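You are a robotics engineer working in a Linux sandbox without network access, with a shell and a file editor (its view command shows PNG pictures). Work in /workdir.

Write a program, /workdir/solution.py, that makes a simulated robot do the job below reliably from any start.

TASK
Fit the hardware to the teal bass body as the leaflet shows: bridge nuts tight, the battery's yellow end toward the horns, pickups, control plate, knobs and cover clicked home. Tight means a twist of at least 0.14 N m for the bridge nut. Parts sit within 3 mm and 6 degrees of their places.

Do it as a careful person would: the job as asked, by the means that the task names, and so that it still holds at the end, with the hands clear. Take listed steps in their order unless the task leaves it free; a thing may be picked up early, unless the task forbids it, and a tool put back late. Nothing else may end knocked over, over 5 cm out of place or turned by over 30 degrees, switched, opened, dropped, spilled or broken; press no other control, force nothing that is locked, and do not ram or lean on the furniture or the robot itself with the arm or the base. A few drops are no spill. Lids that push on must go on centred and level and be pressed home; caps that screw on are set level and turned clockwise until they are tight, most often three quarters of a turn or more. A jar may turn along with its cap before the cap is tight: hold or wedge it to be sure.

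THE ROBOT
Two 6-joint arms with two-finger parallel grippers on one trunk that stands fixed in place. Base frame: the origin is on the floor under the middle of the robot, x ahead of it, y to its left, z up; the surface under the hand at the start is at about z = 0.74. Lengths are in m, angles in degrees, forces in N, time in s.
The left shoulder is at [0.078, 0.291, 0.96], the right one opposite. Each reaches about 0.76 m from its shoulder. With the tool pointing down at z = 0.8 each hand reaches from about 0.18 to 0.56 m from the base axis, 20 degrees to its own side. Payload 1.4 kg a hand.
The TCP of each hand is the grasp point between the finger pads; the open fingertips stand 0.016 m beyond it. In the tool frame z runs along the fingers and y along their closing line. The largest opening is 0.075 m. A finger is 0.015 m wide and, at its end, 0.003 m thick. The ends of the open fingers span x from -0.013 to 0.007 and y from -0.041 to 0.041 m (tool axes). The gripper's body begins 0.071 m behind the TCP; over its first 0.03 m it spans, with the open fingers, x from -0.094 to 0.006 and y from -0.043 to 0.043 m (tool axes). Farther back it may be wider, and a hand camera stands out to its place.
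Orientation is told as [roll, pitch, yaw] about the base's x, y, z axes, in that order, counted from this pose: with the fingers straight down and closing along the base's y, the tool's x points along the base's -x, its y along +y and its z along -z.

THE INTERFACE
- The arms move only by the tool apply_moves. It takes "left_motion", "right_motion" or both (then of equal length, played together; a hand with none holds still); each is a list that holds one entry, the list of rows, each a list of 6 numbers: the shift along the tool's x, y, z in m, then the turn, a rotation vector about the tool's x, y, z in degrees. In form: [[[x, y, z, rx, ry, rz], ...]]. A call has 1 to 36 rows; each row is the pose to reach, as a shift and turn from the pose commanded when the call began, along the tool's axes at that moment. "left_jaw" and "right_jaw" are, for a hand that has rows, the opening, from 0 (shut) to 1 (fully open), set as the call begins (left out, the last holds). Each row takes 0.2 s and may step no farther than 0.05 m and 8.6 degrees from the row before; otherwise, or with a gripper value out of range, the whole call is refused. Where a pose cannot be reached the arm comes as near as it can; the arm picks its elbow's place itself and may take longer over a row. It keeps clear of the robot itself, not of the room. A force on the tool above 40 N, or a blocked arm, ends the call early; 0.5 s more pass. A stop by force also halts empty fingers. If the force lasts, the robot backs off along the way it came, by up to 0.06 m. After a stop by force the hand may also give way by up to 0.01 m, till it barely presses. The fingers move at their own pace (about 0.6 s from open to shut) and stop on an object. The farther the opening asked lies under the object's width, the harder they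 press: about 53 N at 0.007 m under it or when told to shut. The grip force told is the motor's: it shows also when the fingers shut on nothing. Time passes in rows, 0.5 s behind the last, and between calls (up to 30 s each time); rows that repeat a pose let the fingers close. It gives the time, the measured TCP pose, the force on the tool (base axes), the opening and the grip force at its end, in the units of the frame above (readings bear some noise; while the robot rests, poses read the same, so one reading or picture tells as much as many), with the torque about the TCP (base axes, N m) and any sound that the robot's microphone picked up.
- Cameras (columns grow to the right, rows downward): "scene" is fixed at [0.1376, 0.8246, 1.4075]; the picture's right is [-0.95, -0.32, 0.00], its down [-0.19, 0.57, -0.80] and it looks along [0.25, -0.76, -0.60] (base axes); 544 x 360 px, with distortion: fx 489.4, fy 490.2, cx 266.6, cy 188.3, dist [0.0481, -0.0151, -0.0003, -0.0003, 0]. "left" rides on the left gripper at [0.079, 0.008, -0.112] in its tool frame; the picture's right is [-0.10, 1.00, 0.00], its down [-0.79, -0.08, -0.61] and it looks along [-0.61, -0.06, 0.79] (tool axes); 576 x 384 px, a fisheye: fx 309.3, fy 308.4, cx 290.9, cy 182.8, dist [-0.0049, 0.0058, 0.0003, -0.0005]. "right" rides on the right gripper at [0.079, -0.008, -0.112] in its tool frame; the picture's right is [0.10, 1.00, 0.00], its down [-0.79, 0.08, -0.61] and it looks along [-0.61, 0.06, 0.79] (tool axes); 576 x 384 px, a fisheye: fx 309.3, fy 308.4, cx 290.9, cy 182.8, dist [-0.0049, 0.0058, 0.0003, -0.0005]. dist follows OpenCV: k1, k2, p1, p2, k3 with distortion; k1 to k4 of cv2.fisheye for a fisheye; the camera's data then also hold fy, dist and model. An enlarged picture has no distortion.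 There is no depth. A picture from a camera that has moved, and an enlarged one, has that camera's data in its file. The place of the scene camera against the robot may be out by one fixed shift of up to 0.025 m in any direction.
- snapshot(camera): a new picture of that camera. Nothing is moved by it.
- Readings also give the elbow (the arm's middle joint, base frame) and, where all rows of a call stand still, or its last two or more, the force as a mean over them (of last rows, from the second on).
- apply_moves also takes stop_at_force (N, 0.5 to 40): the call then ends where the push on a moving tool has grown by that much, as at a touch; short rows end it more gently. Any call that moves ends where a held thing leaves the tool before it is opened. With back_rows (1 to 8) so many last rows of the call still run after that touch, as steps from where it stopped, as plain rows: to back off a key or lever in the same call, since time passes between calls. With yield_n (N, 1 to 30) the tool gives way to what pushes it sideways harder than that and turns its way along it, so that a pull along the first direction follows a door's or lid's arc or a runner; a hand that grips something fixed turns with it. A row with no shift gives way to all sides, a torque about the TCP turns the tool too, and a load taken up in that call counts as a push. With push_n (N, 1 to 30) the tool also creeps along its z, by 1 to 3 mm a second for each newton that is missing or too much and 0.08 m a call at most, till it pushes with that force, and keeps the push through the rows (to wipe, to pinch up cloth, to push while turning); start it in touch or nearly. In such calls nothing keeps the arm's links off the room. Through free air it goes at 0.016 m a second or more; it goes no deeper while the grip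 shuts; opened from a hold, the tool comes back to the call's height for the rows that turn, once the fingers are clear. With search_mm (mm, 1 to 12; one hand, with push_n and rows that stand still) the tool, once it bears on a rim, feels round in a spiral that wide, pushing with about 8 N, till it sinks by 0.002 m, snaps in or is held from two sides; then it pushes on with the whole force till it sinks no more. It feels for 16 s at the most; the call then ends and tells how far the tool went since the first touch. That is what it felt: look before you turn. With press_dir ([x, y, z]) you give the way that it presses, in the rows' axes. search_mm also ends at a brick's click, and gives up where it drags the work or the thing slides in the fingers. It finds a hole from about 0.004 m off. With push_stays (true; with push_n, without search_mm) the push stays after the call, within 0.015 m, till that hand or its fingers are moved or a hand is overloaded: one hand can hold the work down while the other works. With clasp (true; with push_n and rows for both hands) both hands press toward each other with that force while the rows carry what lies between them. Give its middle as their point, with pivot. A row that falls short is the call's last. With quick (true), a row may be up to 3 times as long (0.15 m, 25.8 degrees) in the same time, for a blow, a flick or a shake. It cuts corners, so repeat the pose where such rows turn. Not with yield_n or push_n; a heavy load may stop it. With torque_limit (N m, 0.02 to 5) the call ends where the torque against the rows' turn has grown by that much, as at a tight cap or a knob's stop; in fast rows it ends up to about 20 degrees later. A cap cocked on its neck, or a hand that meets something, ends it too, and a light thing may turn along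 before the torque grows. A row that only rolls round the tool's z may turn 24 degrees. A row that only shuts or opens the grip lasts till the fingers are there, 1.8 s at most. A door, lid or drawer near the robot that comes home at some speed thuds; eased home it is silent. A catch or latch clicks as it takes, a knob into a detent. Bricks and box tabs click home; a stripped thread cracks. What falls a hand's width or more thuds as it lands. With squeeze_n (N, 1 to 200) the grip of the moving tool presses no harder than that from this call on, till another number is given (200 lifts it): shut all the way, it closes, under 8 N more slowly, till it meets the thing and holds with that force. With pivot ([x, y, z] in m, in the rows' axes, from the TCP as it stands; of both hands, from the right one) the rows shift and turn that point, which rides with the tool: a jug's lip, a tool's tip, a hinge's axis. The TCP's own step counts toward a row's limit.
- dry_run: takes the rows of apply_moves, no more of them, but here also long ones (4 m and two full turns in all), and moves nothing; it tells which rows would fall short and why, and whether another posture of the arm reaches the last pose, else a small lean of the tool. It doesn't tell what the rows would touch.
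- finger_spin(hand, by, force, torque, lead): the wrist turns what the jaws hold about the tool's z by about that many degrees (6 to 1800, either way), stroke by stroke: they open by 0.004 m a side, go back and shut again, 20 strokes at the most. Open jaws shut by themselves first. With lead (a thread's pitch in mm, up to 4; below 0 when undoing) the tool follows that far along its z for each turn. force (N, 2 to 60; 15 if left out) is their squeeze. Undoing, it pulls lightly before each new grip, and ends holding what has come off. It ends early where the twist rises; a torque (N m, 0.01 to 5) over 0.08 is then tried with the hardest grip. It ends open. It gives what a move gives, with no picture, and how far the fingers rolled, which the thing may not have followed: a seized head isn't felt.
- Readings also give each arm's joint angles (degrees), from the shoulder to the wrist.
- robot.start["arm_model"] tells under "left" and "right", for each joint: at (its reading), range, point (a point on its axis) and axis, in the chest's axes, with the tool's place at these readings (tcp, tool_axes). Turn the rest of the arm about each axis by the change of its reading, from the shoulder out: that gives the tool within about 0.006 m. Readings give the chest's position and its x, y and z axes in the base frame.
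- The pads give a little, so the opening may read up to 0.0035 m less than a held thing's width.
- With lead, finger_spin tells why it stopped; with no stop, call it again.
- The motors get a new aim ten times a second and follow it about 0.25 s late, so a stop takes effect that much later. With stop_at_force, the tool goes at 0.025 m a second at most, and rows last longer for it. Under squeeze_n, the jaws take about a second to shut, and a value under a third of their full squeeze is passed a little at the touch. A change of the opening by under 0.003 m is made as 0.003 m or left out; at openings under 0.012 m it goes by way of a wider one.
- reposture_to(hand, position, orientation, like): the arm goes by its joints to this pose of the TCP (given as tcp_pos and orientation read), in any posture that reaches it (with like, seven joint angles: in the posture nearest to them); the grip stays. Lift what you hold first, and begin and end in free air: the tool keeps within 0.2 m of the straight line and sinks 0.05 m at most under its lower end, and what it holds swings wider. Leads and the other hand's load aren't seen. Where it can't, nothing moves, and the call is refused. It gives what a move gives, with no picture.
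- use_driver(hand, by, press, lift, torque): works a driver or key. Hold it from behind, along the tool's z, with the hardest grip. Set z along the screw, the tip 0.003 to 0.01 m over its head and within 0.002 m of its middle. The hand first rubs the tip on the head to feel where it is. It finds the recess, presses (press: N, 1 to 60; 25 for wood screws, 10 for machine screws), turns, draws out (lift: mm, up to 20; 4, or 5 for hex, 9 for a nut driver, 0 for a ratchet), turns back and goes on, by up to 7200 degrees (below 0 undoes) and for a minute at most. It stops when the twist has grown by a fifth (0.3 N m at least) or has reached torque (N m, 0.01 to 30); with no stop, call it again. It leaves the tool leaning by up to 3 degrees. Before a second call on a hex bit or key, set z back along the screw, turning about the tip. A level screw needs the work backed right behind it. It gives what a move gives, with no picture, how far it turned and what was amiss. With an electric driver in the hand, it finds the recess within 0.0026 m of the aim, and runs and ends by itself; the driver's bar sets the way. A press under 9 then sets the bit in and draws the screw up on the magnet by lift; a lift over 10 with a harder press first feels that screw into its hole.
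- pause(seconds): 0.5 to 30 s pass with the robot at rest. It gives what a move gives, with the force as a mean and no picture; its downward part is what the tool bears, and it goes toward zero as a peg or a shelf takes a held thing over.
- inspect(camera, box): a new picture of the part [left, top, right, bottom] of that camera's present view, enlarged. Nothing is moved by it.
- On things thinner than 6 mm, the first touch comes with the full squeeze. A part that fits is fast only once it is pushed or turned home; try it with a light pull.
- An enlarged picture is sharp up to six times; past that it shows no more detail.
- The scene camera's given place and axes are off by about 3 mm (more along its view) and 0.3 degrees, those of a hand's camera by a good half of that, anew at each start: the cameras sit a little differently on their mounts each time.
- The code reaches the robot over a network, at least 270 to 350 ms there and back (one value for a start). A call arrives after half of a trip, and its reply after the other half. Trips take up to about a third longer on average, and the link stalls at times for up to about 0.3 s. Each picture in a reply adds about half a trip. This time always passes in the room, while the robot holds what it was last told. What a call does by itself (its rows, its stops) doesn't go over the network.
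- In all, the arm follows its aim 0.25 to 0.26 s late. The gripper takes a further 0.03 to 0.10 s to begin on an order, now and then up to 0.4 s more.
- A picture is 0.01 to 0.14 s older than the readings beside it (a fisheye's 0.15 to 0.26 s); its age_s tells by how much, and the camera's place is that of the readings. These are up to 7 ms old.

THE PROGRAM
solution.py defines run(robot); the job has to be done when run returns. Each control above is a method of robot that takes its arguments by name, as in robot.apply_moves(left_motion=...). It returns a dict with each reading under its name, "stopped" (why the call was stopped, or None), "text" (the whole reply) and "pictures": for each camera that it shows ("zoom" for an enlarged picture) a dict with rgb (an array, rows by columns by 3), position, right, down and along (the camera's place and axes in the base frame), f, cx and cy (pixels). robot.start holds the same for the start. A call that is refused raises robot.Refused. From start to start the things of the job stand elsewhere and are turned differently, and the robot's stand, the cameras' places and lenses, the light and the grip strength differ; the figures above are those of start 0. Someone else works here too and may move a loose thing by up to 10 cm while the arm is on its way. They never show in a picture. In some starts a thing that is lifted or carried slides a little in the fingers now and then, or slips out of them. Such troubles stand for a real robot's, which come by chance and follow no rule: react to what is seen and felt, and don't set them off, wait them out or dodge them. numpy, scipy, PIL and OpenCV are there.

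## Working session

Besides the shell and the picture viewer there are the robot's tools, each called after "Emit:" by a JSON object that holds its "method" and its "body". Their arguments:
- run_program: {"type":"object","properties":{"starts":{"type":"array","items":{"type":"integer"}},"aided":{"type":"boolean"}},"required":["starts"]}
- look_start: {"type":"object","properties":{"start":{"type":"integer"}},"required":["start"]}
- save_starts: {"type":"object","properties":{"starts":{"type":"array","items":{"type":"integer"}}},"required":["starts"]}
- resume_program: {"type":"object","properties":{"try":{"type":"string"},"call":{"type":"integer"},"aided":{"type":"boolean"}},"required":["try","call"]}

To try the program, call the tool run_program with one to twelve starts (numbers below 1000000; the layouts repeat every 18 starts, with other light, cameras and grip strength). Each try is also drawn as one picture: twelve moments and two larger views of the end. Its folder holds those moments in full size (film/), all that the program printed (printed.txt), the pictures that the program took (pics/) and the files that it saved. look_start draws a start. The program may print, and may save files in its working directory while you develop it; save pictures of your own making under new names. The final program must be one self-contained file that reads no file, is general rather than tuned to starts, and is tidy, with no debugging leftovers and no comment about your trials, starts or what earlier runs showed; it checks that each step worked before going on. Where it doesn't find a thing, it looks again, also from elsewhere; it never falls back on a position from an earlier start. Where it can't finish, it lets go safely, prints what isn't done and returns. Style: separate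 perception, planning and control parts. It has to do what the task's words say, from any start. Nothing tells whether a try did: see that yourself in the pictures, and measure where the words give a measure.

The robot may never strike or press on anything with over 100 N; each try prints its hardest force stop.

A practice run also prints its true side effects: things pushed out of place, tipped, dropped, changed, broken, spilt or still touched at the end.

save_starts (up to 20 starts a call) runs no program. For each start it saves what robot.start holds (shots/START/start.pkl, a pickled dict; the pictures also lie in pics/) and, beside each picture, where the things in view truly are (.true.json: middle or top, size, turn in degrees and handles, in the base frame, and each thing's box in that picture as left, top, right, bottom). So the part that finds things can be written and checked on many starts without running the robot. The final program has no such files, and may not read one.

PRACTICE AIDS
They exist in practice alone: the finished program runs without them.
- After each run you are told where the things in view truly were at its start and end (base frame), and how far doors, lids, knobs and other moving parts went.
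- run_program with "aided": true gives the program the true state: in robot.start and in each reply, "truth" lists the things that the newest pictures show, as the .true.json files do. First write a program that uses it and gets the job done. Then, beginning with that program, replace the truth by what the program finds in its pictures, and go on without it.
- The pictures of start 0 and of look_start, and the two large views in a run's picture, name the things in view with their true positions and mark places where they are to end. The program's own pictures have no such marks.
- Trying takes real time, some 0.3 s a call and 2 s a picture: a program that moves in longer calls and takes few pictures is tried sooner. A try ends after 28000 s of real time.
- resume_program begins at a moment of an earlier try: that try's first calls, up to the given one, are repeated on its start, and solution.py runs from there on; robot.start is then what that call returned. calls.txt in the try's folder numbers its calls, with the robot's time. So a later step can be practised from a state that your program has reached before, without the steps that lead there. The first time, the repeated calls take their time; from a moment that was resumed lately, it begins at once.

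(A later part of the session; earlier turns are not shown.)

```bash
cd /workdir && cat src/44_parts.py src/56_recognise.py
```

```text
@dataclass(eq=False)
class Kind:
    """One sort of hardware. Its frame stands at the middle of its underside when it is fitted.

    seats: its places in the body's frame (x, y, z in mm).
    entry: how far above its seat it begins to enter (mm).
    let_go: how far above its seat it is far enough in to be let go (mm).
    grips: the ways to hold it, each a closing line, a width and points between the pads (mm).
    faces: its directions that can point up when it lies at rest.
    twins: the turns that leave it looking the same.
    aliases: the turns about its middle that only the marks on its top tell apart.
    caught: how far below the rim it is surely on its way in (mm).
    beside: the side on which it can be set on the rim, if pictures tell too little of its height.
    clicks: whether it has to be pressed until it clicks.
    host: the part on which it sits, if that is not the body.
    """
    name: str
    shape: Shape
    seats: list
    entry: float
    let_go: float
    grips: list
    faces: list
    twins: np.ndarray
    round: bool = False
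    aliases: np.ndarray = field(default_factory=lambda: turns(1))
    caught: float = 3.5
    beside: np.ndarray = None
    clicks: bool = False
    host: "Kind" = None

    @cached_property
    def size(self):
        return np.linalg.norm(np.ptp(self.shape.hull, axis=0))

    @cached_property
    def middle(self):
        return (self.shape.hull.min(0) + self.shape.hull.max(0)) / 2

    @cached_property
    def core(self):
        """Points well within the part."""
        return (self.shape.skin + self.middle) / 2

    def turn_between(self, poses, pose):
        """By how many degrees poses differ from another one, as far as that can be told."""
        if self.round:
            return angle(poses[..., :3, 2], pose[:3, 2])
        trace = np.einsum("...ij,tij->...t", poses[..., :3, :3], (pose @ self.twins)[:, :3, :3])
        return np.degrees(np.arccos(np.clip((trace.max(-1) - 1) / 2, -1, 1)))

    def seat(self, number, height=0.0):
        return shift(np.array(self.seats[number], float) * MM + height * Z)


def turns(count):
    return turn(Z, np.arange(count) * 360 / count)


def spots(diameter, xs, ys, height, material, weight):
    return [Mark(layers(circle(diameter, x, y, 12), height), material, weight)
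            for x in xs for y in ys]


def underside(diameter, material):
    return Mark(layers(circle(diameter, sides=12)[::-1], 0), material, normal=(0, 0, -1))


def pickup(name, length, material, poles, x):
    core = layers(rounded(length - 2.6, 87.5, 2.3), 1.3, 30.8)
    shape = Shape([Solid(core, material, 1.3)],
                  spots(6, poles, STRINGS, 32.4, "spot" if material == "black" else "any", 0.7),
                  creases=0.3 if material == "black" else 0.2)
    grips = [(X, length, [(0, y, z) for y, z in ((0, 16), (0, 25), (22, 16), (22, 24))]),
             (Z, 32, [(0, y, 16) for y in (0, 22)])]
    return Kind(name, shape, [(x, 0, -20)], 20, 6, grips, [Z, -Z, X, Y], turns(2),
                aliases=turn(Y, [0, 180]), clicks=True)


STRINGS = (-28.5, -9.5, 9.5, 28.5)
SHAFTS = (-40, 0, 40)

WIDE_PICKUP = pickup("wide pickup", 36, "black", (-8, 8), -55.5)
SLIM_PICKUP = pickup("slim pickup", 20, "cream", (0,), 24.5)
BRIDGE = Kind(
    "bridge",
    Shape([Solid(layers(rounded(26, 130, 3.2), 0, 11), "chrome"),
           Solid(layers(rounded(35, 80, 3.2, -17.5), 0, 11), "chrome")],
          spots(7, (0,), (-54, 54), 11, "black", 2) + spots(5.8, (-26,), STRINGS, 11, "black", 2)
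          + [Mark(layers(rounded(17, 15.5, 0, 0, y), 11), weight=0.5) for y in STRINGS]),
    [(-135.5, 0, 0)], STUD_HEIGHT, 3, [(X, 48, [(-11, 0, 6.5), (-11, 0, 8)])], [Z], turns(1))
NUT = Kind(
    "bridge nut",
    Shape([Solid(layers(circle(23.7), 4.2, 13.8), "black"),
           Solid(layers(circle(13.8), 0, 4.2), "black")],
          spots(6.6, (0,), (0,), 14, "any", 1.5) + [underside(d, "any") for d in (8.3, 13.4)],
          step=1, creases=1),
    [(x, y, 11) for x, y in STUDS], STUD_HEIGHT - 11, 0,
    [(Y, 23.7, [(0, 0, 9), (0, 0, 6)]), (Z, 13.8, [(0, 0, 6.9)])], [Z, -Z, X], turns(24),
    round=True, caught=2, beside=Y, host=BRIDGE)
SADDLE = Kind(
    "saddle",
    Shape([Solid(brick(15.8, 14.35, 0, 20, 0.8), "brass", 0.8)],
          [Mark(layers(rounded(14.2, 2.3), 20))], step=1, creases=0.15),
    [(-135.5, y, 4) for y in STRINGS], 7, 3,
    [(X, 15.8, [(0, 0, 10), (0, 0, 14)]), (Y, 14.35, [(0, 0, 10)]), (Z, 20, [(0, 0, 10)])],
    [Z, -Z, X, Y], turns(2), aliases=turn(Y, [0, 0, 180, 180]) @ turn(Z, [0, 90, 0, 90]),
    beside=X, host=BRIDGE)
SADDLE_CORE = Shape([Solid(brick(6, 14.35, 0, 20))], step=20)
PLATE = Kind(
    "control plate",
    Shape([Solid(layers(rounded(122, 29.8, 7.7), 19.6, 22.2), "chrome"),
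           Solid(layers(rounded(108, 22, 4.5), 0, 19.6), "steel")]
          + [Solid(layers(circle(10.5, x, 0, 12), 22.2, 24.3), "chrome") for x in SHAFTS]
          + [Solid(layers(circle(5.8, x, 0, 12), 24.3, 36.1), "brass") for x in SHAFTS]),
    [(-85.5, -100, -19.6)], 19.6, 8,
    [(Y, 29.8, [(0, 0, 21)]), (X, 45.8, [(20, 0, 30)]), (Z, 22.2, [(20, 0, 11.1)])],
    [Z, unit([0, 19.6, 3.9])], turns(2), clicks=True)
KNOB = Kind(
    "knob",
    Shape([Solid(layers(circle(19.1), 0, 12.3), "black"),
           Solid(np.vstack([layers(circle(19.05), 12.3, 15.4), layers(circle(15.8), 17.1),
                            layers(circle(11), 18.5), layers(circle(4), 19)]), "chrome")],
          [underside(7.4, "any")], step=1),
    [(-85.5 + x, -100, 5) for x in SHAFTS], 11.5, 6,
    [(Y, 19, [(0, 0, 8)]), (Z, 19, [(0, 0, 9.5)])], [Z, -Z, X], turns(24), round=True,
    caught=5, beside=Y, clicks=True, host=PLATE)
BATTERY = Kind(
    "battery",
    Shape([Solid(brick(33.5, 17, 0, 26, 0.7, -7.25), "blue", 0.7),
           Solid(brick(11.8, 17, 0, 26, 0.7, 15.4), "yellow", 0.7)]
          + [Solid([(x, y, z + dz) for y, dz in circle(7, sides=12) for x in (21.3, 24)], "chrome")
             for z in (6.75, 19.25)], step=1.5),
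    [(*BOX, -20)], 28, 18,
    [(Y, 17, [(-1, 0, z) for z in (5, 13, 21)]), (X, 48, [(0, 0, 19.25), (0, 0, 6.75)]),
     (Z, 26, [(-1, 0, 13)])],
    [Z, Y, X], np.array([np.eye(4), shift(0, 0, 0.026) @ turn(X, 180)]), caught=5, beside=Y)
COVER = Kind(
    "battery cover",
    Shape([Solid(brick(63, 31.5, 0, 8), "black"),
           Solid(brick(63.2, 31.7, 8, 12.1, 1.1), "black", 1.1)],
          [Mark(layers(rounded(57.3, 25.9)[::-1], 0), normal=(0, 0, -1))], step=1.5),
    [(*BOX, 0)], 8, 4,
    [(line, width, [(0, 0, z) for z in (3, 6, 9)]) for line, width in ((Y, 31.5), (X, 63))],
    [Z, -Z, Y], turns(2), clicks=True)

LEAFLET_ORDER = (WIDE_PICKUP, SLIM_PICKUP, BRIDGE, NUT, SADDLE, PLATE, KNOB, BATTERY, COVER)


@dataclass(eq=False)
class Part:
    """One piece of hardware, its pose in the base frame and how well pictures bore that out.

    Once it is put in, it has a seat's number; it is fast when it has clicked or is tight, and
    home when it has also been seen at its right height.
    """
    kind: Kind
    pose: np.ndarray
    support: float = 1.0
    studied: bool = False
    number: int = None
    fast: bool = False
    home: bool = False

    @property
    def centre(self):
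        return apply(self.pose, self.kind.middle)

    @property
    def hull(self):
        return apply(self.pose, self.kind.shape.hull)

    def covers(self, points, margin):
        """Whether any of these points lies in the part or within so far of it."""
        return (self.kind.shape.depth(apply(inverse(self.pose), points)) > -margin).any()


# ======================================================================================
# Perception: telling which part lies where, and how
# ======================================================================================

class EdgeMap:
    """A picture spread over a level, as the strength of its edges in twelve directions."""

    BINS = 12

    def __init__(self, view, centre, half, cell):
        self.view, self.centre, self.cell = view, centre, cell
        self.half = int(half / cell)
        run = np.arange(-self.half, self.half + 1) * cell
        points = centre + np.stack(np.meshgrid(run, run, [0], indexing="ij"), -1)[:, :, 0]
        pixels = view.project(points)
        octave = int(np.clip(np.log2(1.5 * cell * view.scale(centre)), 0, 3))
        image = sample(view.smooth(octave), pixels)
        self.shown = (((pixels > 3) & (pixels < view.size - 4)).all(-1)
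                      & (sample(view.clear().astype(np.float32), pixels) > 0.9))
        dx, dy = np.gradient(image, axis=(0, 1))
        xx, yy, xy = (dx * dx).mean(2), (dy * dy).mean(2), (dx * dy).mean(2)
        size, direction = np.sqrt(xx + yy), 0.5 * np.arctan2(2 * xy, xx - yy)
        strength = size ** 2 / (size ** 2 + (1.2 + 0.03 * image.mean(2)) ** 2)
        cells = np.stack(np.indices(size.shape)[::-1], -1)
        across = np.stack([np.sin(direction), np.cos(direction)], -1)
        strength *= self.shown & (size >= np.maximum(sample(size, cells + across),
                                                     sample(size, cells - across)))
        self.layers = []
        for k in range(self.BINS):
            layer = (strength * np.cos(direction - k * np.pi / self.BINS) ** 8).astype(np.float32)
            for radius, share in ((3, 0.85), (3, 0.6)):
                layer = np.maximum(layer, share * cv2.dilate(layer, np.ones((radius, radius))))
            self.layers.append(np.where(self.shown, layer - 0.35, 0))
        self.layers = np.array(self.layers, np.float32)

    def best_shift(self, shape, pose, span):
        """The best score of the shape within so far of this pose, and the shift that has it."""
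        eye = self.view.eye
        edges = shape.edges(apply(inverse(pose), eye))
        edges = edges[slice(None, None, max(1, len(edges.weight) // 90))]
        points = apply(pose, np.vstack([edges.points, edges.points + 1e-4 * edges.along]))
        flat = eye + (points - eye) * (self.centre[2] - eye[2]) / (points[:, 2:] - eye[2])
        flat, ahead = ((flat - self.centre)[:, :2] / self.cell + self.half).reshape(2, -1, 2)
        bins = np.round((heading(ahead - flat) + 90) / 180 * self.BINS).astype(int) % self.BINS
        reach, side = int(span / self.cell), 2 * self.half + 1
        steps = np.arange(-reach, reach + 1)
        row, column = np.clip(np.round(flat).astype(int), reach, side - 1 - reach).T
        windows = np.lib.stride_tricks.sliding_window_view(self.layers, (len(steps),) * 2, (1, 2))
        score = np.tensordot(edges.weight / edges.weight.sum(),
                             windows[bins, row - reach, column - reach], 1)
        i, j = np.unravel_index(score.argmax(), score.shape)
        return score[i, j], np.array([steps[i], steps[j], 0]) * self.cell


@cache
def attitudes(kind, leaning):
    """Ways in which a part can lie: on its faces or, if it may lean, also tipped from them."""
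    ups = np.array(kind.faces)
    if leaning:
        tips = turn(Z, np.arange(0, 360, 90)) @ turn(X, 24)
        ups = np.vstack([ups] + [(swing(Z, up) @ tips)[:, :3, 2] for up in ups])
    if kind.round:
        tilts = np.arange(0, 181, 22.5) if leaning else angle(ups, Z)
        ups = turn(Y, np.unique(tilts))[:, :3, 2]
    step = np.clip(0.35 / kind.shape.reach, 5, 15)
    found = np.zeros((0, 4, 4))
    for pose in np.vstack([turn(Z, np.arange(0, 360, step)) @ swing(up, Z) for up in ups]):
        if (kind.turn_between(found, pose) > 3).all():
            found = np.concatenate([found, pose[None]])
    return found


def lay_down(kind, attitude, place):
    """The pose of a part that lies in this attitude with its middle over a point of the ground."""
    lowest = apply(attitude, kind.shape.hull - kind.middle)[:, 2].min()
    return shift(place - lowest * Z) @ attitude @ shift(-kind.middle)


def grounded(kind, pose):
    """This pose, moved up or down onto the table, the mat or the body if it is that near to one."""
    levels = np.array([TABLE_TOP, MAT_TOP, HOLLOW_FLOOR, BODY_TOP])
    drops = apply(pose, kind.shape.hull)[:, 2].min() - levels
    drop = min(drops, key=abs)
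    return shift(0, 0, -drop) @ pose if abs(drop) < 0.005 or drops[0] < 0 else pose


def scan_poses(maps, kind, choices, span, ground, count, apart):
    """The best of these attitudes, so many degrees apart, each as a pose for every edge map."""
    tries = []
    for attitude in choices:
        pose = lay_down(kind, attitude, ground * Z)
        middle, total, poses = apply(pose, kind.middle), 0.0, []
        for edges in maps:
            ray = edges.centre - edges.view.eye
            on_ray = edges.centre + ray * (middle[2] - edges.centre[2]) / ray[2]
            aimed = shift(on_ray - middle) @ pose
            score, move = edges.best_shift(kind.shape, aimed, span)
            total += score / len(maps)
            poses.append(shift(move) @ aimed)
        tries.append((total, poses))
    best = []
    for _, poses in sorted(tries, key=lambda entry: -entry[0]):
        if all(kind.turn_between(poses[0], other[0]) > apart for other in best):
            best.append(poses)
        if len(best) == count:
            break
    return best


def fit_views(kind, poses, views, prior, blockers):
    """Fit a part to views whose places are each a little off, from its pose in each of them.

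    Returns the common pose, how sure that is, and each view's own fit.
    """
    pivot = np.mean([apply(pose, kind.middle) for pose in poses], 0)
    guess = shift(pivot) @ spin(poses[0]) @ shift(-kind.middle)
    play, degrees = np.linalg.inv(doubt(1.5, 0.3)), np.repeat([1, 180 / np.pi], 3)
    for spans in ((3, 2), (1.5, 1)):
        total, pull, centres = prior.copy(), np.zeros(6), []
        for view, start in zip(views, poses):
            fit = fit_shape(kind.shape, guess, [view], prior, spans, pivot, blockers, start)
            own = twist(shift(-pivot) @ fit.pose @ inverse(guess) @ shift(pivot)) / degrees
            damping = np.linalg.inv(np.eye(6) + fit.information @ play)
            total += damping @ fit.information
            pull += damping @ (fit.information + prior) @ own
            centres.append(apply(fit.pose, kind.middle))
        move = np.linalg.solve(total, pull) * degrees
        common = shift(pivot) @ untwist(move) @ shift(-pivot) @ guess
        poses = [shift(centre) @ spin(common) @ shift(-kind.middle) for centre in centres]
    fits = [fit_shape(kind.shape, pose, [view], doubt(1, 0.7), (1, 0.8), apply(pose, kind.middle),
                      blockers) for view, pose in zip(views, poses)]
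    return common, total, fits


def tones(view, points, octave=0):
    """Brightness, warmth and greenness (logarithms) with which these points show."""
    red, green, blue = np.moveaxis(np.log(sample(view.smooth(octave), view.project(points)) + 4),
                                   -1, 0)
    return (red + green + blue) / 3, red - blue, green - (red + blue) / 2


# The brightness against the ground, the warmth and the greenness that each material can show.
TONES = {"black": ((-3, -0.12), (-0.35, 0.8), (-0.07, 0.16)),
         "cream": ((-0.45, 1.2), (-0.2, 0.4), (0.005, 0.11)),
         "brass": ((-2, 1.5), (0.3, 3), (0.12, 1)), "yellow": ((-2, 1), (0.3, 3), (0.12, 1)),
         "blue": ((-2, 0.5), (-1.5, -0.25), (-0.35, -0.06)),
         "chrome": ((-1, 1.5), (-0.4, 0.8), (-0.1, 0.13)),
         "steel": ((-1, 1), (-0.35, 0.5), (-0.08, 0.08))}


def colour_match(view, kind, pose, blockers, floor=0.0):
    """The share of a part's faces that show their material's colour, the worst counting most."""
    points, owner = kind.shape.faces(apply(inverse(pose), view.eye))
    points = apply(pose, points)
    ring = apply(pose, kind.middle) + layers(circle(kind.size + 0.016), -0.01)
    ring[:, 2] = ring[:, 2].clip(floor)
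    shown, ring = view.shows(points, 3, blockers), ring[view.shows(ring, 3, blockers)]
    if shown.sum() < 8 or not len(ring):
        return 0.0
    light, warm, _ = tones(view, ring)
    seen = np.array(tones(view, points[shown])).T - [np.median(light + 0.6 * (warm < -0.3)), 0, 0]
    materials = np.array([solid.material for solid in kind.shape.solids])[owner[shown]]
    limits = np.array([TONES[material] for material in materials])
    right = ((seen > limits[..., 0]) & (seen < limits[..., 1])).all(1)
    return min((right[materials == m].sum() + 1) / ((materials == m).sum() + 1) for m in materials)


def markedness(view, kind, pose):
    """How plainly the top shows its marks: above zero if they are there, below if it is blank."""
    lines = MM * np.vstack([np.linspace(mark.points, np.roll(mark.points, 1, 0), 12).reshape(-1, 3)
                            for mark in kind.shape.marks])
    facing = unit(apply(inverse(pose), view.eye) - lines.mean(0))[2]
    if facing < 0.25:
        return 0.0
    half = np.ptp(kind.shape.hull, axis=0)[:2] / 2 - (1.5 + 0.5 / facing) * MM
    grid = np.stack(np.meshgrid(*(np.arange(-h, h, 0.3 * MM) for h in half), lines[:1, 2],
                                indexing="ij"), -1)[:, :, 0]
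    if view.shows(apply(pose, lines)).mean() < 0.9:
        return 0.0
    patch = np.log(sample(view.smooth(0), view.project(apply(pose, grid))) + 10)
    slope = np.gradient(cv2.GaussianBlur(patch, (0, 0), 1.2), axis=1)
    busy = ((slope - cv2.GaussianBlur(slope, (0, 0), 6)) ** 2).sum(2) + 1e-9
    near = cKDTree(lines).query(grid)[0] < MM
    ratio = busy[near].mean() / busy[~near & near.any(1)[:, None]].mean()
    return np.clip(np.log(ratio) - 0.8, -0.8, 1.2)


@dataclass(eq=False)
class Finding:
    """A part as some views show it. Evidence is the length of edge (m) that speaks for it."""
    kind: Kind
    pose: np.ndarray
    views: list
    poses: list
    support: float
    colour: float
    evidence: float
    sureness: float = np.inf

    @property
    def credible(self):
        return self.support > 0.45 and self.colour > 0.4 and self.evidence > 0.45 * self.kind.size

    def settle_alias(self):
        """Of the poses with the same outline, take the one that puts the marks where they are."""
        middle = self.kind.middle
        aliases = shift(middle) @ self.kind.aliases @ shift(-middle)
        if len(aliases) > 1:
            scores = np.array([sum(markedness(view, self.kind, pose @ alias)
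                                   for view, pose in zip(self.views, self.poses))
                               for alias in aliases])
            best = np.argmax(scores + 0.1 * (np.arange(len(scores)) == 0))
            upright = aliases[:, 2, 2] * aliases[best, 2, 2] > 0
            self.sureness = scores[best] - scores[~upright].max()
            self.pose = self.pose @ aliases[best]
            self.poses = [pose @ aliases[best] for pose in self.poses]


def weigh(kind, poses, views, prior, terrain, top):
    """Fit a part, and judge the result; it should rest on the terrain, at that level at most."""
    blockers = [(terrain, np.eye(4), 0.0)]
    pose, _, fits = fit_views(kind, poses, views, prior, blockers)
    length = sum(fit.length for fit in fits)
    borne = sum(fit.length * fit.support for fit in fits)
    colour = max(colour_match(view, kind, fit.pose, blockers) for view, fit in zip(views, fits))
    hull = apply(pose, kind.shape.hull)
    grounds = np.minimum(terrain.height(hull, 0.004), top)
    afloat = max((hull[:, 2] - grounds).min(), TABLE_TOP - hull[:, 2].min(), 0)
    core = apply(pose, kind.core)
    buried = ((core[:, 2] > top) & (core[:, 2] < terrain.height(core))).mean()
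    likely = min(1, 0.3 + colour) / (1 + (afloat / 0.012) ** 4 + (buried / 0.4) ** 4)
    return Finding(kind, pose, views, [fit.pose for fit in fits],
                   min(fit.support for fit in fits), colour,
                   likely * (borne - 0.3 * length) / len(views))


NUDGES = turn(np.array(list(product((-7, 0, 7), repeat=3))))
TIPS = np.vstack([turn(axis, np.arange(-90, 91, 10)) for axis in (X, Y)])


def edge_maps(kind, views, point, level, span):
    return [EdgeMap(view, view.ground(view.project(point), level), span + 0.62 * kind.size + 0.01,
                    max(0.55 * MM, kind.size / 110)) for view in views]


def recognise_askew(kind, views, seat, terrain):
    """The pose in which a part that is stuck in the mouth of a seat best explains the views."""
    span, rim = 0.004 + kind.size / 6, seat[2, 3] + kind.entry * MM
    point = np.r_[seat[:2, 3], rim + 0.005]
    maps, prior = edge_maps(kind, views, point, point[2], span), doubt((10, 10, 8), 7)

    def best_of(choices, count, apart):
        return max((weigh(kind, poses, views, prior, terrain, rim) for ground in (seat[2, 3], rim)
                    for poses in scan_poses(maps, kind, choices, span, ground, count, apart)),
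                   key=lambda finding: finding.evidence)

    tipped = best_of(spin(seat) @ TIPS, 6, 12)
    best = max(tipped, best_of(NUDGES @ spin(tipped.pose), 2, 5), key=lambda f: f.evidence)
    best.settle_alias()
    return best


def recognise(kind, views, point, span, terrain):
    """The pose near a point in which a part of this kind best explains the views."""
    top = BODY_TOP if point[2] > BODY_TOP - 0.005 else MAT_TOP
    if max(top, HOLLOW_FLOOR - MM) < terrain.height(point) < point[2]:
        top = terrain.height(point)
    grounds = terrain.height(point + layers(circle(kind.size / 2 + 2 * span, sides=8), 0))
    grounds = np.clip(grounds, TABLE_TOP if top == MAT_TOP else top, top)
    ground, even = (grounds.min() + grounds.max()) / 2, grounds.min() > top - 0.002
    maps = edge_maps(kind, views, point, ground + 0.012, span)

    def best_of(choices, count, apart, rotation):
        prior = doubt((10, 10, 3 if even else 6), rotation)
        return max((weigh(kind, poses, views, prior, terrain, top)
                    for poses in scan_poses(maps, kind, choices, span, ground, count, apart)),
                   key=lambda finding: finding.evidence)

    best = best_of(attitudes(kind, False), 4, 12, (1, 1, 8))
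    if best.support < (0.5 if even else 0.72) and best.colour > 0.15:
        leaning = best_of(attitudes(kind, True), 5, 25, 12)
        nudged = best_of(NUDGES @ spin(leaning.pose), 3, 5, 6)
        best = max(best, leaning, nudged, key=lambda f: f.evidence * (1 if f is best else 0.9))
    best.settle_alias()
    best.pose = grounded(kind, best.pose)
    return best
```

```bash
cd /workdir && ls runs | tail -12 && cat dev/st.py && cat dev/ak1.py && ls runs/051_start127/pics | tail -12
```

```text
047_start78
047_start81
047_start94
048_start78
049_start78
050_start94
051_start126
051_start127
051_start128
051_start129
051_start130
051_start131
import sys;sys.path.insert(0,'/workdir/dev')
from util import *
import __main__,lib;__main__.__dict__.update(vars(lib))
exec(open('/workdir/dev/d_base.py').read())
def state(t):
    f=sorted(glob.glob('/workdir/dev/states/%s_*'%t),key=os.path.getmtime)[-1]
    with open(f,'rb') as fh:
        start,n=pickle.load(fh);u=U(fh);u.robot=None;b,_=u.load()
    vars(b).setdefault("brink",b.mat[0,3]-.198);b.settle(b.body,b.mat);return b
def pit(t): return int(round(np.degrees(np.arcsin(t[2,0]))))
def hmap(T,centre=None,half=.12,scale=4,pts=None,top=.81):
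    h=T.heights;im=cv2.applyColorMap((np.clip((h-.735)/(top-.735),0,1)*255).astype(np.uint8),cv2.COLORMAP_TURBO)[...,::-1]
    if centre is None: centre,half,scale=np.array([.45,0,0]),np.array([.35,.62,0]),2
    (x0,y0),(x1,y1)=(T.GRID.index(centre+s*np.array(half)) for s in(-1,1))
    im=cv2.resize(np.ascontiguousarray(im[x0:x1,y0:y1]),None,fx=scale,fy=scale,interpolation=cv2.INTER_NEAREST)
    for p in ([] if pts is None else pts):
        c=((p[:2]-T.GRID.LOW)/T.GRID.cell-[x0,y0])*scale;cv2.circle(im,(int(c[1]),int(c[0])),1,(255,255,255),-1)
    return im[::-1,::-1]
def show(c): return '%s c%.1f w%.0f o%.0f %d>%d %s'%(c.hand,c.cost,c.width*1e3,c.opening*1e3,pit(c.pick),pit(c.place),'' if c.rest is None else (c.rest[:3,3]*1e3).round())
def load_view(b,run,name):
    d=json.load(open(f'/workdir/runs/{run}/pics/{name}.json'));d['rgb']=cv2.imread(f'/workdir/runs/{run}/pics/{name}.png')[...,::-1].copy()
    hand=name.split('_')[1];arm=b.arms[hand];v=View(d)
    told=inverse(arm.mount)@arm.lens.pose
    v.hand,v.read,v.white=hand,v.pose@inverse(told),arm.white;v.local=arm.lens.pose
    q=arm.kinematics.ideal.solve(v.read);v.pose=arm.kinematics.forward(q+arm.kinematics.error(q))@v.local
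    v.blockers=[(shape,inverse(v.local)@pose) for shape,pose in hand_solids(OPEN)]
    return v
def snaps(run,lo=0,hi=1e9):
    n=[os.path.basename(f)[:-4] for f in glob.glob(f'/workdir/runs/{run}/pics/*.png') if 'zoom' not in f and 'scene' not in f]
    return sorted([x for x in n if lo<=int(x.split('_')[0])<=hi],key=lambda x:int(x.split('_')[0]))
def ld(f):
    d,bl,it=pickle.load(open(f,'rb'));v=View.__new__(View);vars(v).update(d);v.cache={}
    v.blockers=[(s,p) for (s,_),p in zip(hand_solids(OPEN),bl)];return v,it
from st import *
b=state('2750.1');C=pickle.load(open('askew.pkl','rb'));os.makedirs('/tmp/ak',exist_ok=True);os.chdir('/tmp/ak');os.system('rm -f /tmp/ak/*')
def mk(d,bl):
    v=View.__new__(View);vars(v).update(d);v.cache={};v.blockers=[(s,p) for (s,_),p in zip(hand_solids(OPEN),bl)];return v
allp=list(b.fitted)
for name,kind,num,skip in(('bat131',BATTERY,0,[]),('bat129',BATTERY,0,[]),('sad127',SADDLE,0,[]),('sad127',SADDLE,1,[]),('sad127',SADDLE,1,[0])):
    body,vs=C[name];views=[mk(*v) for v in vs];b.fitted=allp;b.settle(body,guess_mat(body));b.loose=[]
    last=LEAFLET_ORDER.index(kind)
    b.fitted=[p for p in allp if LEAFLET_ORDER.index(p.kind)<=last and not(p.kind is kind and p.number in [num]+skip)]
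    T=b.terrain(doubted=1);seat=b.body@kind.seat(num)
    for vv in(views[:2],views):
        t=time.time();f=recognise_askew(kind,vv,seat,T)
        print(name,num,len(vv),'sup %.2f col %.2f ev %.2f'%(f.support,f.colour,f.evidence/kind.size),f.credible,mm6(inverse(seat)@f.pose@shift(kind.middle)).round(1),'%.1fs'%(time.time()-t))
    for v,p in zip(views,f.poses): pic(name,v,[(kind.shape,p)],[(T,np.eye(4),0)])
    part=Part(kind,f.pose);b.loose=[part];F=Fitter(b);t=time.time();c=F.plan(part,seat)
    print('   plan',c and (('drag',c.risk) if isinstance(c,Drag) else (show(c),c.rough,c.risk)),'%.1fs'%(time.time()-t))
963_zoom.json
963_zoom.png
970_zoom.json
970_zoom.png
977_zoom.json
977_zoom.png
984_zoom.json
984_zoom.png
992_zoom.json
992_zoom.png
999_zoom.json
999_zoom.png
```

```bash
cd /workdir && cat src/70_control.py && cat dev/d_log.py dev/d_base.py dev/d_run.py
```

```text
# ======================================================================================
# Control: one arm with its hand and camera
# ======================================================================================

class Link:
    """The robot, its latest readings and the snaps that it has heard."""

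    def __init__(self, robot):
        self.robot, self.readings, self.snaps = robot, robot.start, 0

    def call(self, control, **arguments):
        try:
            reply = getattr(self.robot, control)(**arguments)
        except self.robot.Refused as refusal:
            raise Trouble(f"{control} was refused: {refusal}") from None
        if "left_tcp_pos" in reply:
            self.readings = reply
        self.snaps += any(line.startswith("heard") and ("snap" in line or "click" in line)
                          for line in reply["text"].splitlines())
        return reply


class Arm:
    """Moves are given as true poses or angles. The soft joints trail their command by a lead."""

    PLAY = np.array([0.18, 0.42, 0.12, 0.2, 0.28, 0.18])

    def __init__(self, link, hand):
        self.link, self.hand = link, hand
        self.kinematics = Kinematics(link.robot.start, hand)
        self.mount, self.white = np.eye(4), np.ones(3)
        self.lead = np.zeros(6)
        self.load = self.lens = None
        self.first = link.robot.start["pictures"][hand]
        self.set_mount(np.eye(4))

    def reading(self, name):
        return np.array(self.link.readings[f"{self.hand}_{name}"], float)

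    @property
    def read(self):
        pose = shift(self.reading("tcp_pos"))
        pose[:3, :3] = Rotation.from_euler("xyz", self.reading("orientation"), True).as_matrix()
        return pose @ DOWN

    @property
    def joints(self):
        q, told = self.kinematics.ideal.solve(self.read), np.delete(self.reading("joint angles"), 2)
        return q if np.abs(q - told).max() < 1 else told

    @property
    def angles(self):
        q = self.joints
        return q + self.kinematics.error(q)

    @property
    def tool(self):
        return self.kinematics.forward(self.angles)

    @property
    def opening(self):
        return float(self.reading("width"))

    def set_mount(self, mount):
        """Take over how the camera truly sits, against the place that is told for it."""
        start, self.link.readings = self.link.readings, self.link.robot.start
        self.mount = mount
        self.lens = self.view(self.first)
        self.lens.pose = self.lens.local
        self.link.readings = start

    def view(self, picture):
        view = View(picture)
        view.hand, view.read, view.white = self.hand, self.read, self.white
        view.local = self.mount @ inverse(view.read) @ view.pose
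        view.pose = self.tool @ view.local
        view.blockers = [(shape, inverse(view.local) @ pose)
                         for shape, pose in hand_solids(self.opening)]
        return view

    def snapshot(self):
        return self.view(self.link.call("snapshot", camera=self.hand)["pictures"][self.hand])

    def enlarge(self, points, border=0.0):
        """An enlarged picture of these points and so much around them."""
        tool = self.tool
        local = apply(inverse(tool), points)
        pixels = self.lens.project(local)
        low, high, size = pixels.min(0), pixels.max(0), self.lens.size
        half = 0.55 * (high - low).max() + border * self.lens.scale(local.mean(0))
        half = int(np.clip(half, size[0] / 12, size[1] / 2 - 2))
        x, y = np.clip((low + high) / 2, half, size - half - 1).astype(int).tolist()
        reply = self.link.call("inspect", camera=self.hand,
                               box=[x - half, y - half, x + half, y + half])
        return self.view(reply["pictures"]["zoom"])

    def send(self, rows, rehearse=False, **options):
        motion = {f"{self.hand}_motion": [np.round(rows, 6).tolist()]}
        if rehearse and "fall short" in self.link.call("dry_run", **motion)["text"]:
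            raise Trouble(f"the {self.hand} arm would fall short")
        return self.link.call("apply_moves", **motion, **options)

    def set_jaw(self, opening, rows=2, squeeze=200):
        jaw = {f"{self.hand}_jaw": float(np.clip(opening / OPEN, 0, 1))}
        self.send(np.zeros((rows, 6)), squeeze_n=squeeze, **jaw)

    def commands(self, way):
        """Joint commands for a sequence of true angles, each leading by the joints' friction."""
        reads = np.vstack([self.joints, self.kinematics.reading(np.asarray(way))])
        if not np.isfinite(reads).all():
            raise Trouble("a pose is out of reach")
        leads = [np.clip(self.lead, -self.PLAY, self.PLAY)]
        for step in np.diff(reads, axis=0):
            edge = np.sign(step) * self.PLAY
            leads.append(edge + (leads[-1] - edge) * np.exp(-np.abs(step) / 0.2))
        return np.vstack([reads[0] + self.lead, (reads + leads)[1:]])

    def follow(self, way, stride=0.04, sweep=7.5, settle=2, bearing=False, **options):
        """Pass through a close sequence of true angles, in rows of at most that size.

        Unless the tool is bearing on something, what it falls short is put down to the arm's sag,
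        and a stop is trouble.
        """
        commands, forward = self.commands(way), self.kinematics.ideal.forward
        poses = forward(commands)
        cost = [max(d / stride, a / sweep, 1e-9) for d, a in map(gap, poses, poses[1:])]
        run = np.r_[0, np.cumsum(cost)]
        marks = np.linspace(0, run[-1], 1 + int(np.ceil(run[-1])))[1:]
        origin, poses = poses[0], list(forward(np.stack(
            [np.interp(marks, run, column) for column in commands.T], -1)))
        while True:
            count = next((k for k, pose in enumerate(poses)
                          if k >= 36 - settle or gap(origin, pose)[1] > 150), len(poses))
            rows = [twist(inverse(origin) @ pose) for pose in poses[:count]]
            origin, poses = poses[count - 1], poses[count:]
            reply = self.send(rows + rows[-1:] * (0 if poses else settle), **options)
            if reply["stopped"] or not poses:
                break
        self.lead = (commands[-1] - self.joints) * (not reply["stopped"])
        if not bearing or "out of reach" in reply["text"]:
            self.lead = np.clip(self.lead, -self.PLAY, self.PLAY)
        if reply["stopped"] and not bearing:
            raise Trouble(f"the {self.hand} arm was stopped: {reply['stopped']}")
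        return reply

    def glide(self, *targets, stride=0.015, **options):
        """Move the tool straight from one of these poses to the next."""
        poses = []
        for start, target in zip((self.tool,) + targets, targets):
            move = twist(inverse(start) @ target)
            count = 2 + int(max(np.linalg.norm(move[:3]) / 0.01, np.linalg.norm(move[3:]) / 3))
            poses += [start @ untwist(share * move) for share in np.linspace(0, 1, count)[1:]]
        return self.follow(self.kinematics.solve(np.array(poses)), stride, **options)

    def settle_at(self, target, within=0.0007, tries=5):
        """Correct the pose until the readings tell that the tool is there."""
        for count in range(tries):
            tool = self.tool
            miss = (target - tool)[:3, 3] * [1, 1, 0.5]
            if np.linalg.norm(miss) < within and gap(tool, target)[1] < 0.8:
                break
            share = 1.0 if count == 0 else 0.8
            self.glide(tool @ untwist(share * twist(inverse(tool) @ target)))

    def bear_down(self, tool, point, force):
        """Keep this pose and press straight down at a point, by leading each soft joint."""
        return self.follow(self.kinematics.pressing(tool[None], point[None], force), 0.008, 2.5, 3,
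                           bearing=True, rehearse=force > 5)

    def relax(self):
        """Stop pressing, and stay where the tool is."""
        self.glide(self.tool, stride=0.012, bearing=True)

    def rise(self, height):
        self.glide(hovering(self.tool, height))

    def is_clear(self, terrain, margin):
        return arm_fits(terrain, self.kinematics, self.angles[None], self.opening, margin,
                        self.load, -9)[0]

    def descend(self, tool):
        """Come straight down to a pose, step by step, as long as nothing holds the hand up."""
        height = max((self.tool - tool)[2, 3], MM)
        for left in np.linspace(height, 0, 2 + int(height / 0.028))[1:]:
            self.glide(hovering(tool, left), stride=0.006, bearing=True)
            if gap(self.tool, hovering(tool, left))[0] > 0.007:
                raise Trouble(f"the {self.hand} hand is held up on its way down")
        if gap(self.tool, tool)[0] > 0.0015:
            self.glide(tool, stride=0.006, bearing=True)

    def back_off(self, terrain, margin=0.015):
        """Draw the hand up until it is so far from the terrain."""
        for _ in range(4):
            if self.is_clear(terrain, margin):
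                break
            tools = np.array([hovering(self.tool, 0.025), self.tool @ shift(0, 0, -0.025),
                              shift(0.018, 0, 0.018) @ self.tool])
            q = self.kinematics.solve(tools)
            worth = (np.minimum(self.kinematics.slack(q), 2.5)
                     + allowed(self.kinematics, np.nan_to_num(q), self.opening))
            with suppress(Trouble):
                self.glide(tools[worth.argmax()])

    def go(self, terrain, goal, opening=None, margin=0.012):
        """Travel to these true angles, clear of the terrain."""
        if not np.isfinite(goal).all():
            raise Trouble("a pose is out of reach")
        self.back_off(terrain, 0.006)
        if opening is not None and abs(opening - self.opening) > 0.003:
            self.set_jaw(opening)
        for room in (margin, margin / 3):
            way = plan_route(terrain, self.kinematics, self.angles, goal, self.opening, self.load,
                             room)
            if way:
                self.follow(np.vstack([between(a, b) for a, b in zip(way, way[1:])]))
                return
        raise Trouble(f"no clear way for the {self.hand} arm")


T0=time.time();ME={}
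def tt(): return '[%d|%d]'%(ME['b'].link.robot.n,time.time()-T0)
def wrap(cls,name,after=None,before=None):
    f=getattr(cls,name) if not isinstance(cls,dict) else cls[name]
    def g(*a,**k):
        x=before(*a,**k) if before else None
        r=f(*a,**k)
        if after: after(r,x,*a,**k)
        return r
    cls.__setitem__(name,g) if isinstance(cls,dict) else setattr(cls,name,g)
LAST={}
wrap(Arm,'enlarge',lambda r,x,*a,**k:LAST.update(view=r))
wrap(globals(),'fit_shape',lambda r,x,shape,*a,**k:isinstance(shape,Shape) and LAST.update({shape:r}))
def p3(v,n=1): return '('+' '.join('%.*f'%(n,x) for x in v)+')'
def desc(p): return '%s %s T%d s%.2f'%(p.kind.name,p3(p.centre*1e3,0),angle(p.pose[:3,2],Z),p.support)
def pit(t): return int(round(np.degrees(np.arcsin(t[2,0]))))
wrap(Link,'call',lambda r,x,s,c,**k:(r.get('stopped') or 'heard' in r['text'] or 'short' in r['text']) and print('   !',tt(),(r.get('stopped') or '')[:70],[l[:170] for l in r['text'].split('\n') if l.startswith('heard') or 'short' in l]))
def a_exam(r,x,b,blob,*a):
    new=[p for p in b.loose if p not in x];pic('ex',LAST['view'],[(p.kind.shape,p.pose) for p in new])
    print('  exam',blob.sort,p3(blob.point*1e3,0),int(blob.length*1e3),[desc(p) for p in new])
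    ME['exams']=ME.get('exams',0)+1
wrap(Bench,'examine',a_exam,lambda b,*a:list(b.loose))
def a_rec(r,x,*a): LAST['found']=r
wrap(globals(),'recognise',a_rec)
def a_study(r,x,b,part):
    f=LAST['found'];print('  study' if r else '  NOT STUDIED',tt(),desc(part),'n',len(f.views),'sup %.2f col %.2f sure %.1f'%(f.support,f.colour,min(f.sureness,9)))
    pic('study',f.views[-1],[(part.kind.shape,f.poses[-1])])
wrap(Bench,'study',a_study)
wrap(Fitter,'plan',lambda c,x,*a:c and print('  plan DRAG',tt(),c.hand,'r%.1f'%c.risk,p3(c.move*1e3),pit(c.pick),int(heading(c.pick[:3,0]))) if isinstance(c,Drag) else c and print('  plan',tt(),c.hand,'ROUGH'*c.rough,'c%.1f r%.1f w%.0f o%.0f %d>%d'%(c.cost,c.risk,c.width*1e3,c.opening*1e3,pit(c.pick),pit(c.place)),'' if c.rest is None else 'rest '+p3(c.rest[:3,3]*1e3,0)))
def a_sight(r,x,f,arm,part):
    print('  sight',p3((apply(r,part.kind.middle)-part.centre)*1e3),'%.1f deg'%part.kind.turn_between(r,part.pose),'sup %.2f'%LAST[part.kind.shape].support);pic('sight',LAST['view'],[(part.kind.shape,r)])
wrap(Fitter,'sight',a_sight)
def a_refit(r,x,h,view,play,*a):
    LAST['refit']='held %s %.2f'%(p3(mm6(h.grip@inverse(x))),r.support)
    if play>.35: print('  '+LAST['refit'],'w%.1f'%(h.arm.opening*1e3));pic('held',view,[(h.kind.shape,r.pose)])
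wrap(Hold,'refit',a_refit,lambda h,*a:h.grip)
def a_whole(r,x,view,body,*a):
    LAST['whole']=r;d=(r.pose-body)[:3,3]*1e3
    if np.linalg.norm(d)>3.5 or r.support<.45: print('   body moved',p3(d),'%.2f'%r.support)
wrap(globals(),'fit_assembly',a_whole)
def a_aim(r,x,f,n):
    seat,v=r,LAST['view'];h=f.hold;k=h.kind;d=mm6(h.pose@inverse(seat));d[:3]=(h.pose-seat)[:3,3]*1e3-[0,0,k.entry]
    print('   aim off',p3(d),'z %.1f'%(h.arm.tool[2,3]*1e3),LAST['refit'],'seat',p3((seat-f.bench.body@k.seat(n))[:3,3]*1e3),'%.2f'%LAST['whole'].support,'%.2f'%LAST[k.host.shape if k.host else BODY].support)
    pic('aim',v,[(BODY,LAST['whole' if k.host else BODY].pose),(k.shape,h.pose)]+([(k.host.shape,LAST[k.host.shape].pose)] if k.host else []))
wrap(Fitter,'aim',a_aim)
wrap(Arm,'bear_down',lambda r,x,arm,tool,point,force:force!=4.5 and print('   bear',force,p3((arm.tool-tool)[:3,3]*1e3),'%.1f deg'%gap(arm.tool,tool)[1],'F',p3(arm.reading('force'),0)))
def a_meas(r,x,f,view,part):
    tr=[t for t in f.bench.link.robot.truth or [] if TRUE_NAMES.get(t['name']) is part.kind and np.linalg.norm(np.array(t['centre'])-part.centre)<.015]
    print('  measure',tt(),'NOT THERE' if r is None else '%.1f'%(r*1e3),'col %.2f'%LAST['col'],[(t['centre'],t['tilt']) for t in tr]);pic('meas',LAST['view'],[(part.kind.shape,shift(0,0,r or 0)@LAST['seat'])],[(BODY_BLOCK,f.bench.body,0)])
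wrap(globals(),'colour_match',lambda r,*a:LAST.update(col=r))
wrap(Fitter,'see_fitted',a_meas);wrap(Fitter,'see_seat',lambda r,*a:LAST.update(seat=r))
wrap(Fitter,'wring',lambda r,x,f,arm,part,before,t:print('   wring',tt(),'%.2f before %.2f turned %.0f'%(r,before,gap(x,arm.tool)[1])),lambda f,arm,*a:arm.tool)
wrap(Fitter,'hook_on',lambda r,x,f,s:print('   hooked %.1f'%((f.hold.pose-r)[2,3]*1e3)))
wrap(Hold,'gauge',lambda r,x,h,*a:print('   gauge bias',p3(h.bias*1e3),'z %.1f'%(h.arm.tool[2,3]*1e3)))
import pickle,time,sys,os,glob,json
np.set_printoptions(suppress=True,precision=2,linewidth=190)
KINDS={k.name:k for k in LEAFLET_ORDER}
TRUE_NAMES={'bass bridge':BRIDGE,'string saddle':SADDLE,'bass battery':BATTERY,'wide pickup':WIDE_PICKUP,'slim pickup':SLIM_PICKUP,'bridge nut':NUT,'control plate':PLATE,'dome knob':KNOB,'battery cover':COVER}
def mm6(p): return twist(p)*[1e3,1e3,1e3,1,1,1]
class Dev:
    """robot wrapper that counts calls"""
    def __init__(s,robot,start=None,n=0): s._r=robot;s.start=start or robot.start;s.Refused=robot.Refused;s.n=n;s.truth=None
    def __getattr__(s,name):
        def f(**k):
            s.n+=1;r=getattr(s._r,name)(**k)
            if r.get('truth'): s.truth=r['truth']
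            return r
        return f
def skey(r): return '%.1f_%s'%(r['time'],'_'.join('%d'%round(1e4*x) for x in list(r['left_tcp_pos'])+list(r['right_tcp_pos'])))
class P(pickle.Pickler):
    def persistent_id(s,o):
        if isinstance(o,Kind): return ('kind',o.name)
        if isinstance(o,Dev): return ('robot',)
        if isinstance(o,Terrain): return ('none',)
        if isinstance(o,Shape):
            for n,x in dict(globals(),**{'F%d'%i:f for i,f in FINGERS.items()}).items():
                if x is o: return ('shape',n)
        if isinstance(o,type) and o.__name__ in globals() and globals()[o.__name__] is o: return ('shape',o.__name__)
class U(pickle.Unpickler):
    def persistent_load(s,p):
        if p[0]=='kind': return KINDS[p[1]]
        if p[0]=='robot': return s.robot
        if p[0]=='shape': return dict(globals(),**{'F%d'%i:f for i,f in FINGERS.items()})[p[1]]
def checkpoint(b,label,extra=None):
    r=b.link.robot;b.link.call('pause',seconds=.5)
    with open('/workdir/dev/states/%s.pkl'%skey(b.link.readings),'wb') as f:
        pickle.dump((r.start,r.n),f);P(f).dump((b,extra))
    print('CHECKPOINT',label,'call',r.n,'t',b.link.readings['time'])
def restore(robot):
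    key=np.array(skey(robot.start).split('_'),float)
    if key[0]<1: return None,None
    fs=sorted(glob.glob('/workdir/dev/states/*.pkl'),key=os.path.getmtime)[::-1]
    d=[np.abs(np.array(os.path.basename(f)[:-4].split('_'),float)-key).sum() for f in fs];p=fs[int(np.argmin(d))];print('restore',skey(robot.start),p,min(d))
    with open(p,'rb') as f:
        start,n=pickle.load(f);u=U(f);u.robot=Dev(robot,start,n);b,extra=u.load()
    b.link.readings=robot.start;vars(b).setdefault("brink",b.mat[0,3]-.198);b.settle(b.body,b.mat);return b,extra
def layout_truth(start):
    best=None
    for s in range(18):
        d={}
        for c in ['scene','left','right']:
            for t in json.load(open(f'/workdir/shots/{s}/pics/000_{c}.true.json'))['things']: d[(t['name'],tuple(t['centre']))]=t
        tr=start['truth'];tr=tr['things'] if isinstance(tr,dict) else tr
        n=sum((t['name'],tuple(t['centre'])) in d for t in tr)
        if best is None or n>best[0]: best=(n,list(d.values()))
    return best[1]
def truth_parts(b,things):
    t=[t for t in things if t['name']=='bass body'][0]
    fix=b.body@shift(-.0016,-.0029,-.0095)@inverse(shift(*t['centre'][:2],.7825)@turn(Z,t['yaw']));out=[]
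    for t in things:
        if t['name'] in TRUE_NAMES:
            k=TRUE_NAMES[t['name']];out.append(Part(k,fix@shift(t['centre'])@turn(Z,t['yaw'])@turn(X,t['tilt'])@shift(-k.middle)))
    return out
def pic(name,v,items,blockers=()):
    im=(255*(v.rgb/255)**.8).astype(np.uint8).copy();cols=[(255,0,255),(0,255,0),(255,60,0),(0,160,255)]
    for k,(shape,pose) in enumerate(items):
        Q=apply(pose,shape.edges(apply(inverse(pose),v.eye)).points);Q=Q[v.shows(Q,0,blockers)]
        for p in v.project(Q): cv2.circle(im,(int(p[0]*16),int(p[1]*16)),14,cols[k%4],-1,cv2.LINE_AA,4)
    pic.n=getattr(pic,'n',0)+1
    pickle.dump(({k:x for k,x in vars(v).items() if k not in('cache','blockers')},[p for _,p in v.blockers],[p for _,p in items]),open('v_%03d_%s.pkl'%(pic.n,name),'wb'))
    cv2.putText(im,name,(3,20),0,.7,(255,255,0),2);cv2.imwrite('o_%03d_%s.png'%(pic.n,name),im[...,::-1])
def brief(r):
    t=r['text'];keep=[l for l in t.split('\n') if not any(l.startswith(x) for x in('left','right','chest','time','truth'))]
    return ' / '.join(keep)[:300]
import traceback,resource
VERBOSE=False
real_run=run
def a_fit(r,x,f,k,n):
    if x is not f.bench.seated(k,n): checkpoint(f.bench,k.name)
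wrap(Fitter,'fit',a_fit,lambda f,k,n:print('==',k.name,n) or (getattr(f.bench.seated(k,n),'home',0) and f.bench.seated(k,n)))
def b_rec(f):
    print('  TROUBLE',tt(),sys.exc_info()[1]);'view' in LAST and pic('trouble',LAST['view'],[])
wrap(Fitter,'recover',None,b_rec)
wrap(globals(),'calibrate',lambda r,*a:LAST.update(misses=r[1]))
def a_find(r,x,b,pts,*a):
    print('find',len(pts),'missing',{k.name:int(b.missing(k)) for k in LEAFLET_ORDER if b.missing(k)},'exams',ME.get('exams'),tt(),[desc(p) for p in b.loose if p not in x or VERBOSE])
    if not a: checkpoint(b,'inventory')
wrap(Bench,'find_parts',a_find,lambda b,*a:list(b.loose))
wrap(Bench,'set_up',lambda r,x,b:(print('misses',p3(LAST['misses'])),checkpoint(b,'set_up')))
def run(robot):
    b,x=restore(robot);job=Job(Dev(robot)) if b is None else Job.__new__(Job)
    if b is not None:
        job.bench=b;job.fitter=Fitter(b)
        for p in b.fitted: p.home=p.home or p.fast
        for k,v in vars(Bench(b.link.robot)).items(): vars(b).setdefault(k,v)
        job.prepare=lambda:b.loose or b.fitted or b.find_parts(b.floor())
    ME['b']=job.bench;globals()['Job']=lambda robot:job
    out=sys.stdout;sys.stdout=open('log.txt','w',buffering=1)
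    try: real_run(robot)
    except Exception: traceback.print_exc(file=sys.stdout);traceback.print_exc(limit=-2,file=out)
    sys.stdout=out
    lines=open('log.txt').read().split('\n')
    print('\n'.join(l[:150] for l in lines if l.startswith(('  TROUBLE','Stopped','Not done','All hard'))))
    print('hops',sum(l.startswith('   aim') for l in lines)-2*len(job.bench.fitted),tt(),'cpu %.0f mem %d'%(time.process_time(),resource.getrusage(0).ru_maxrss/1e3))
```

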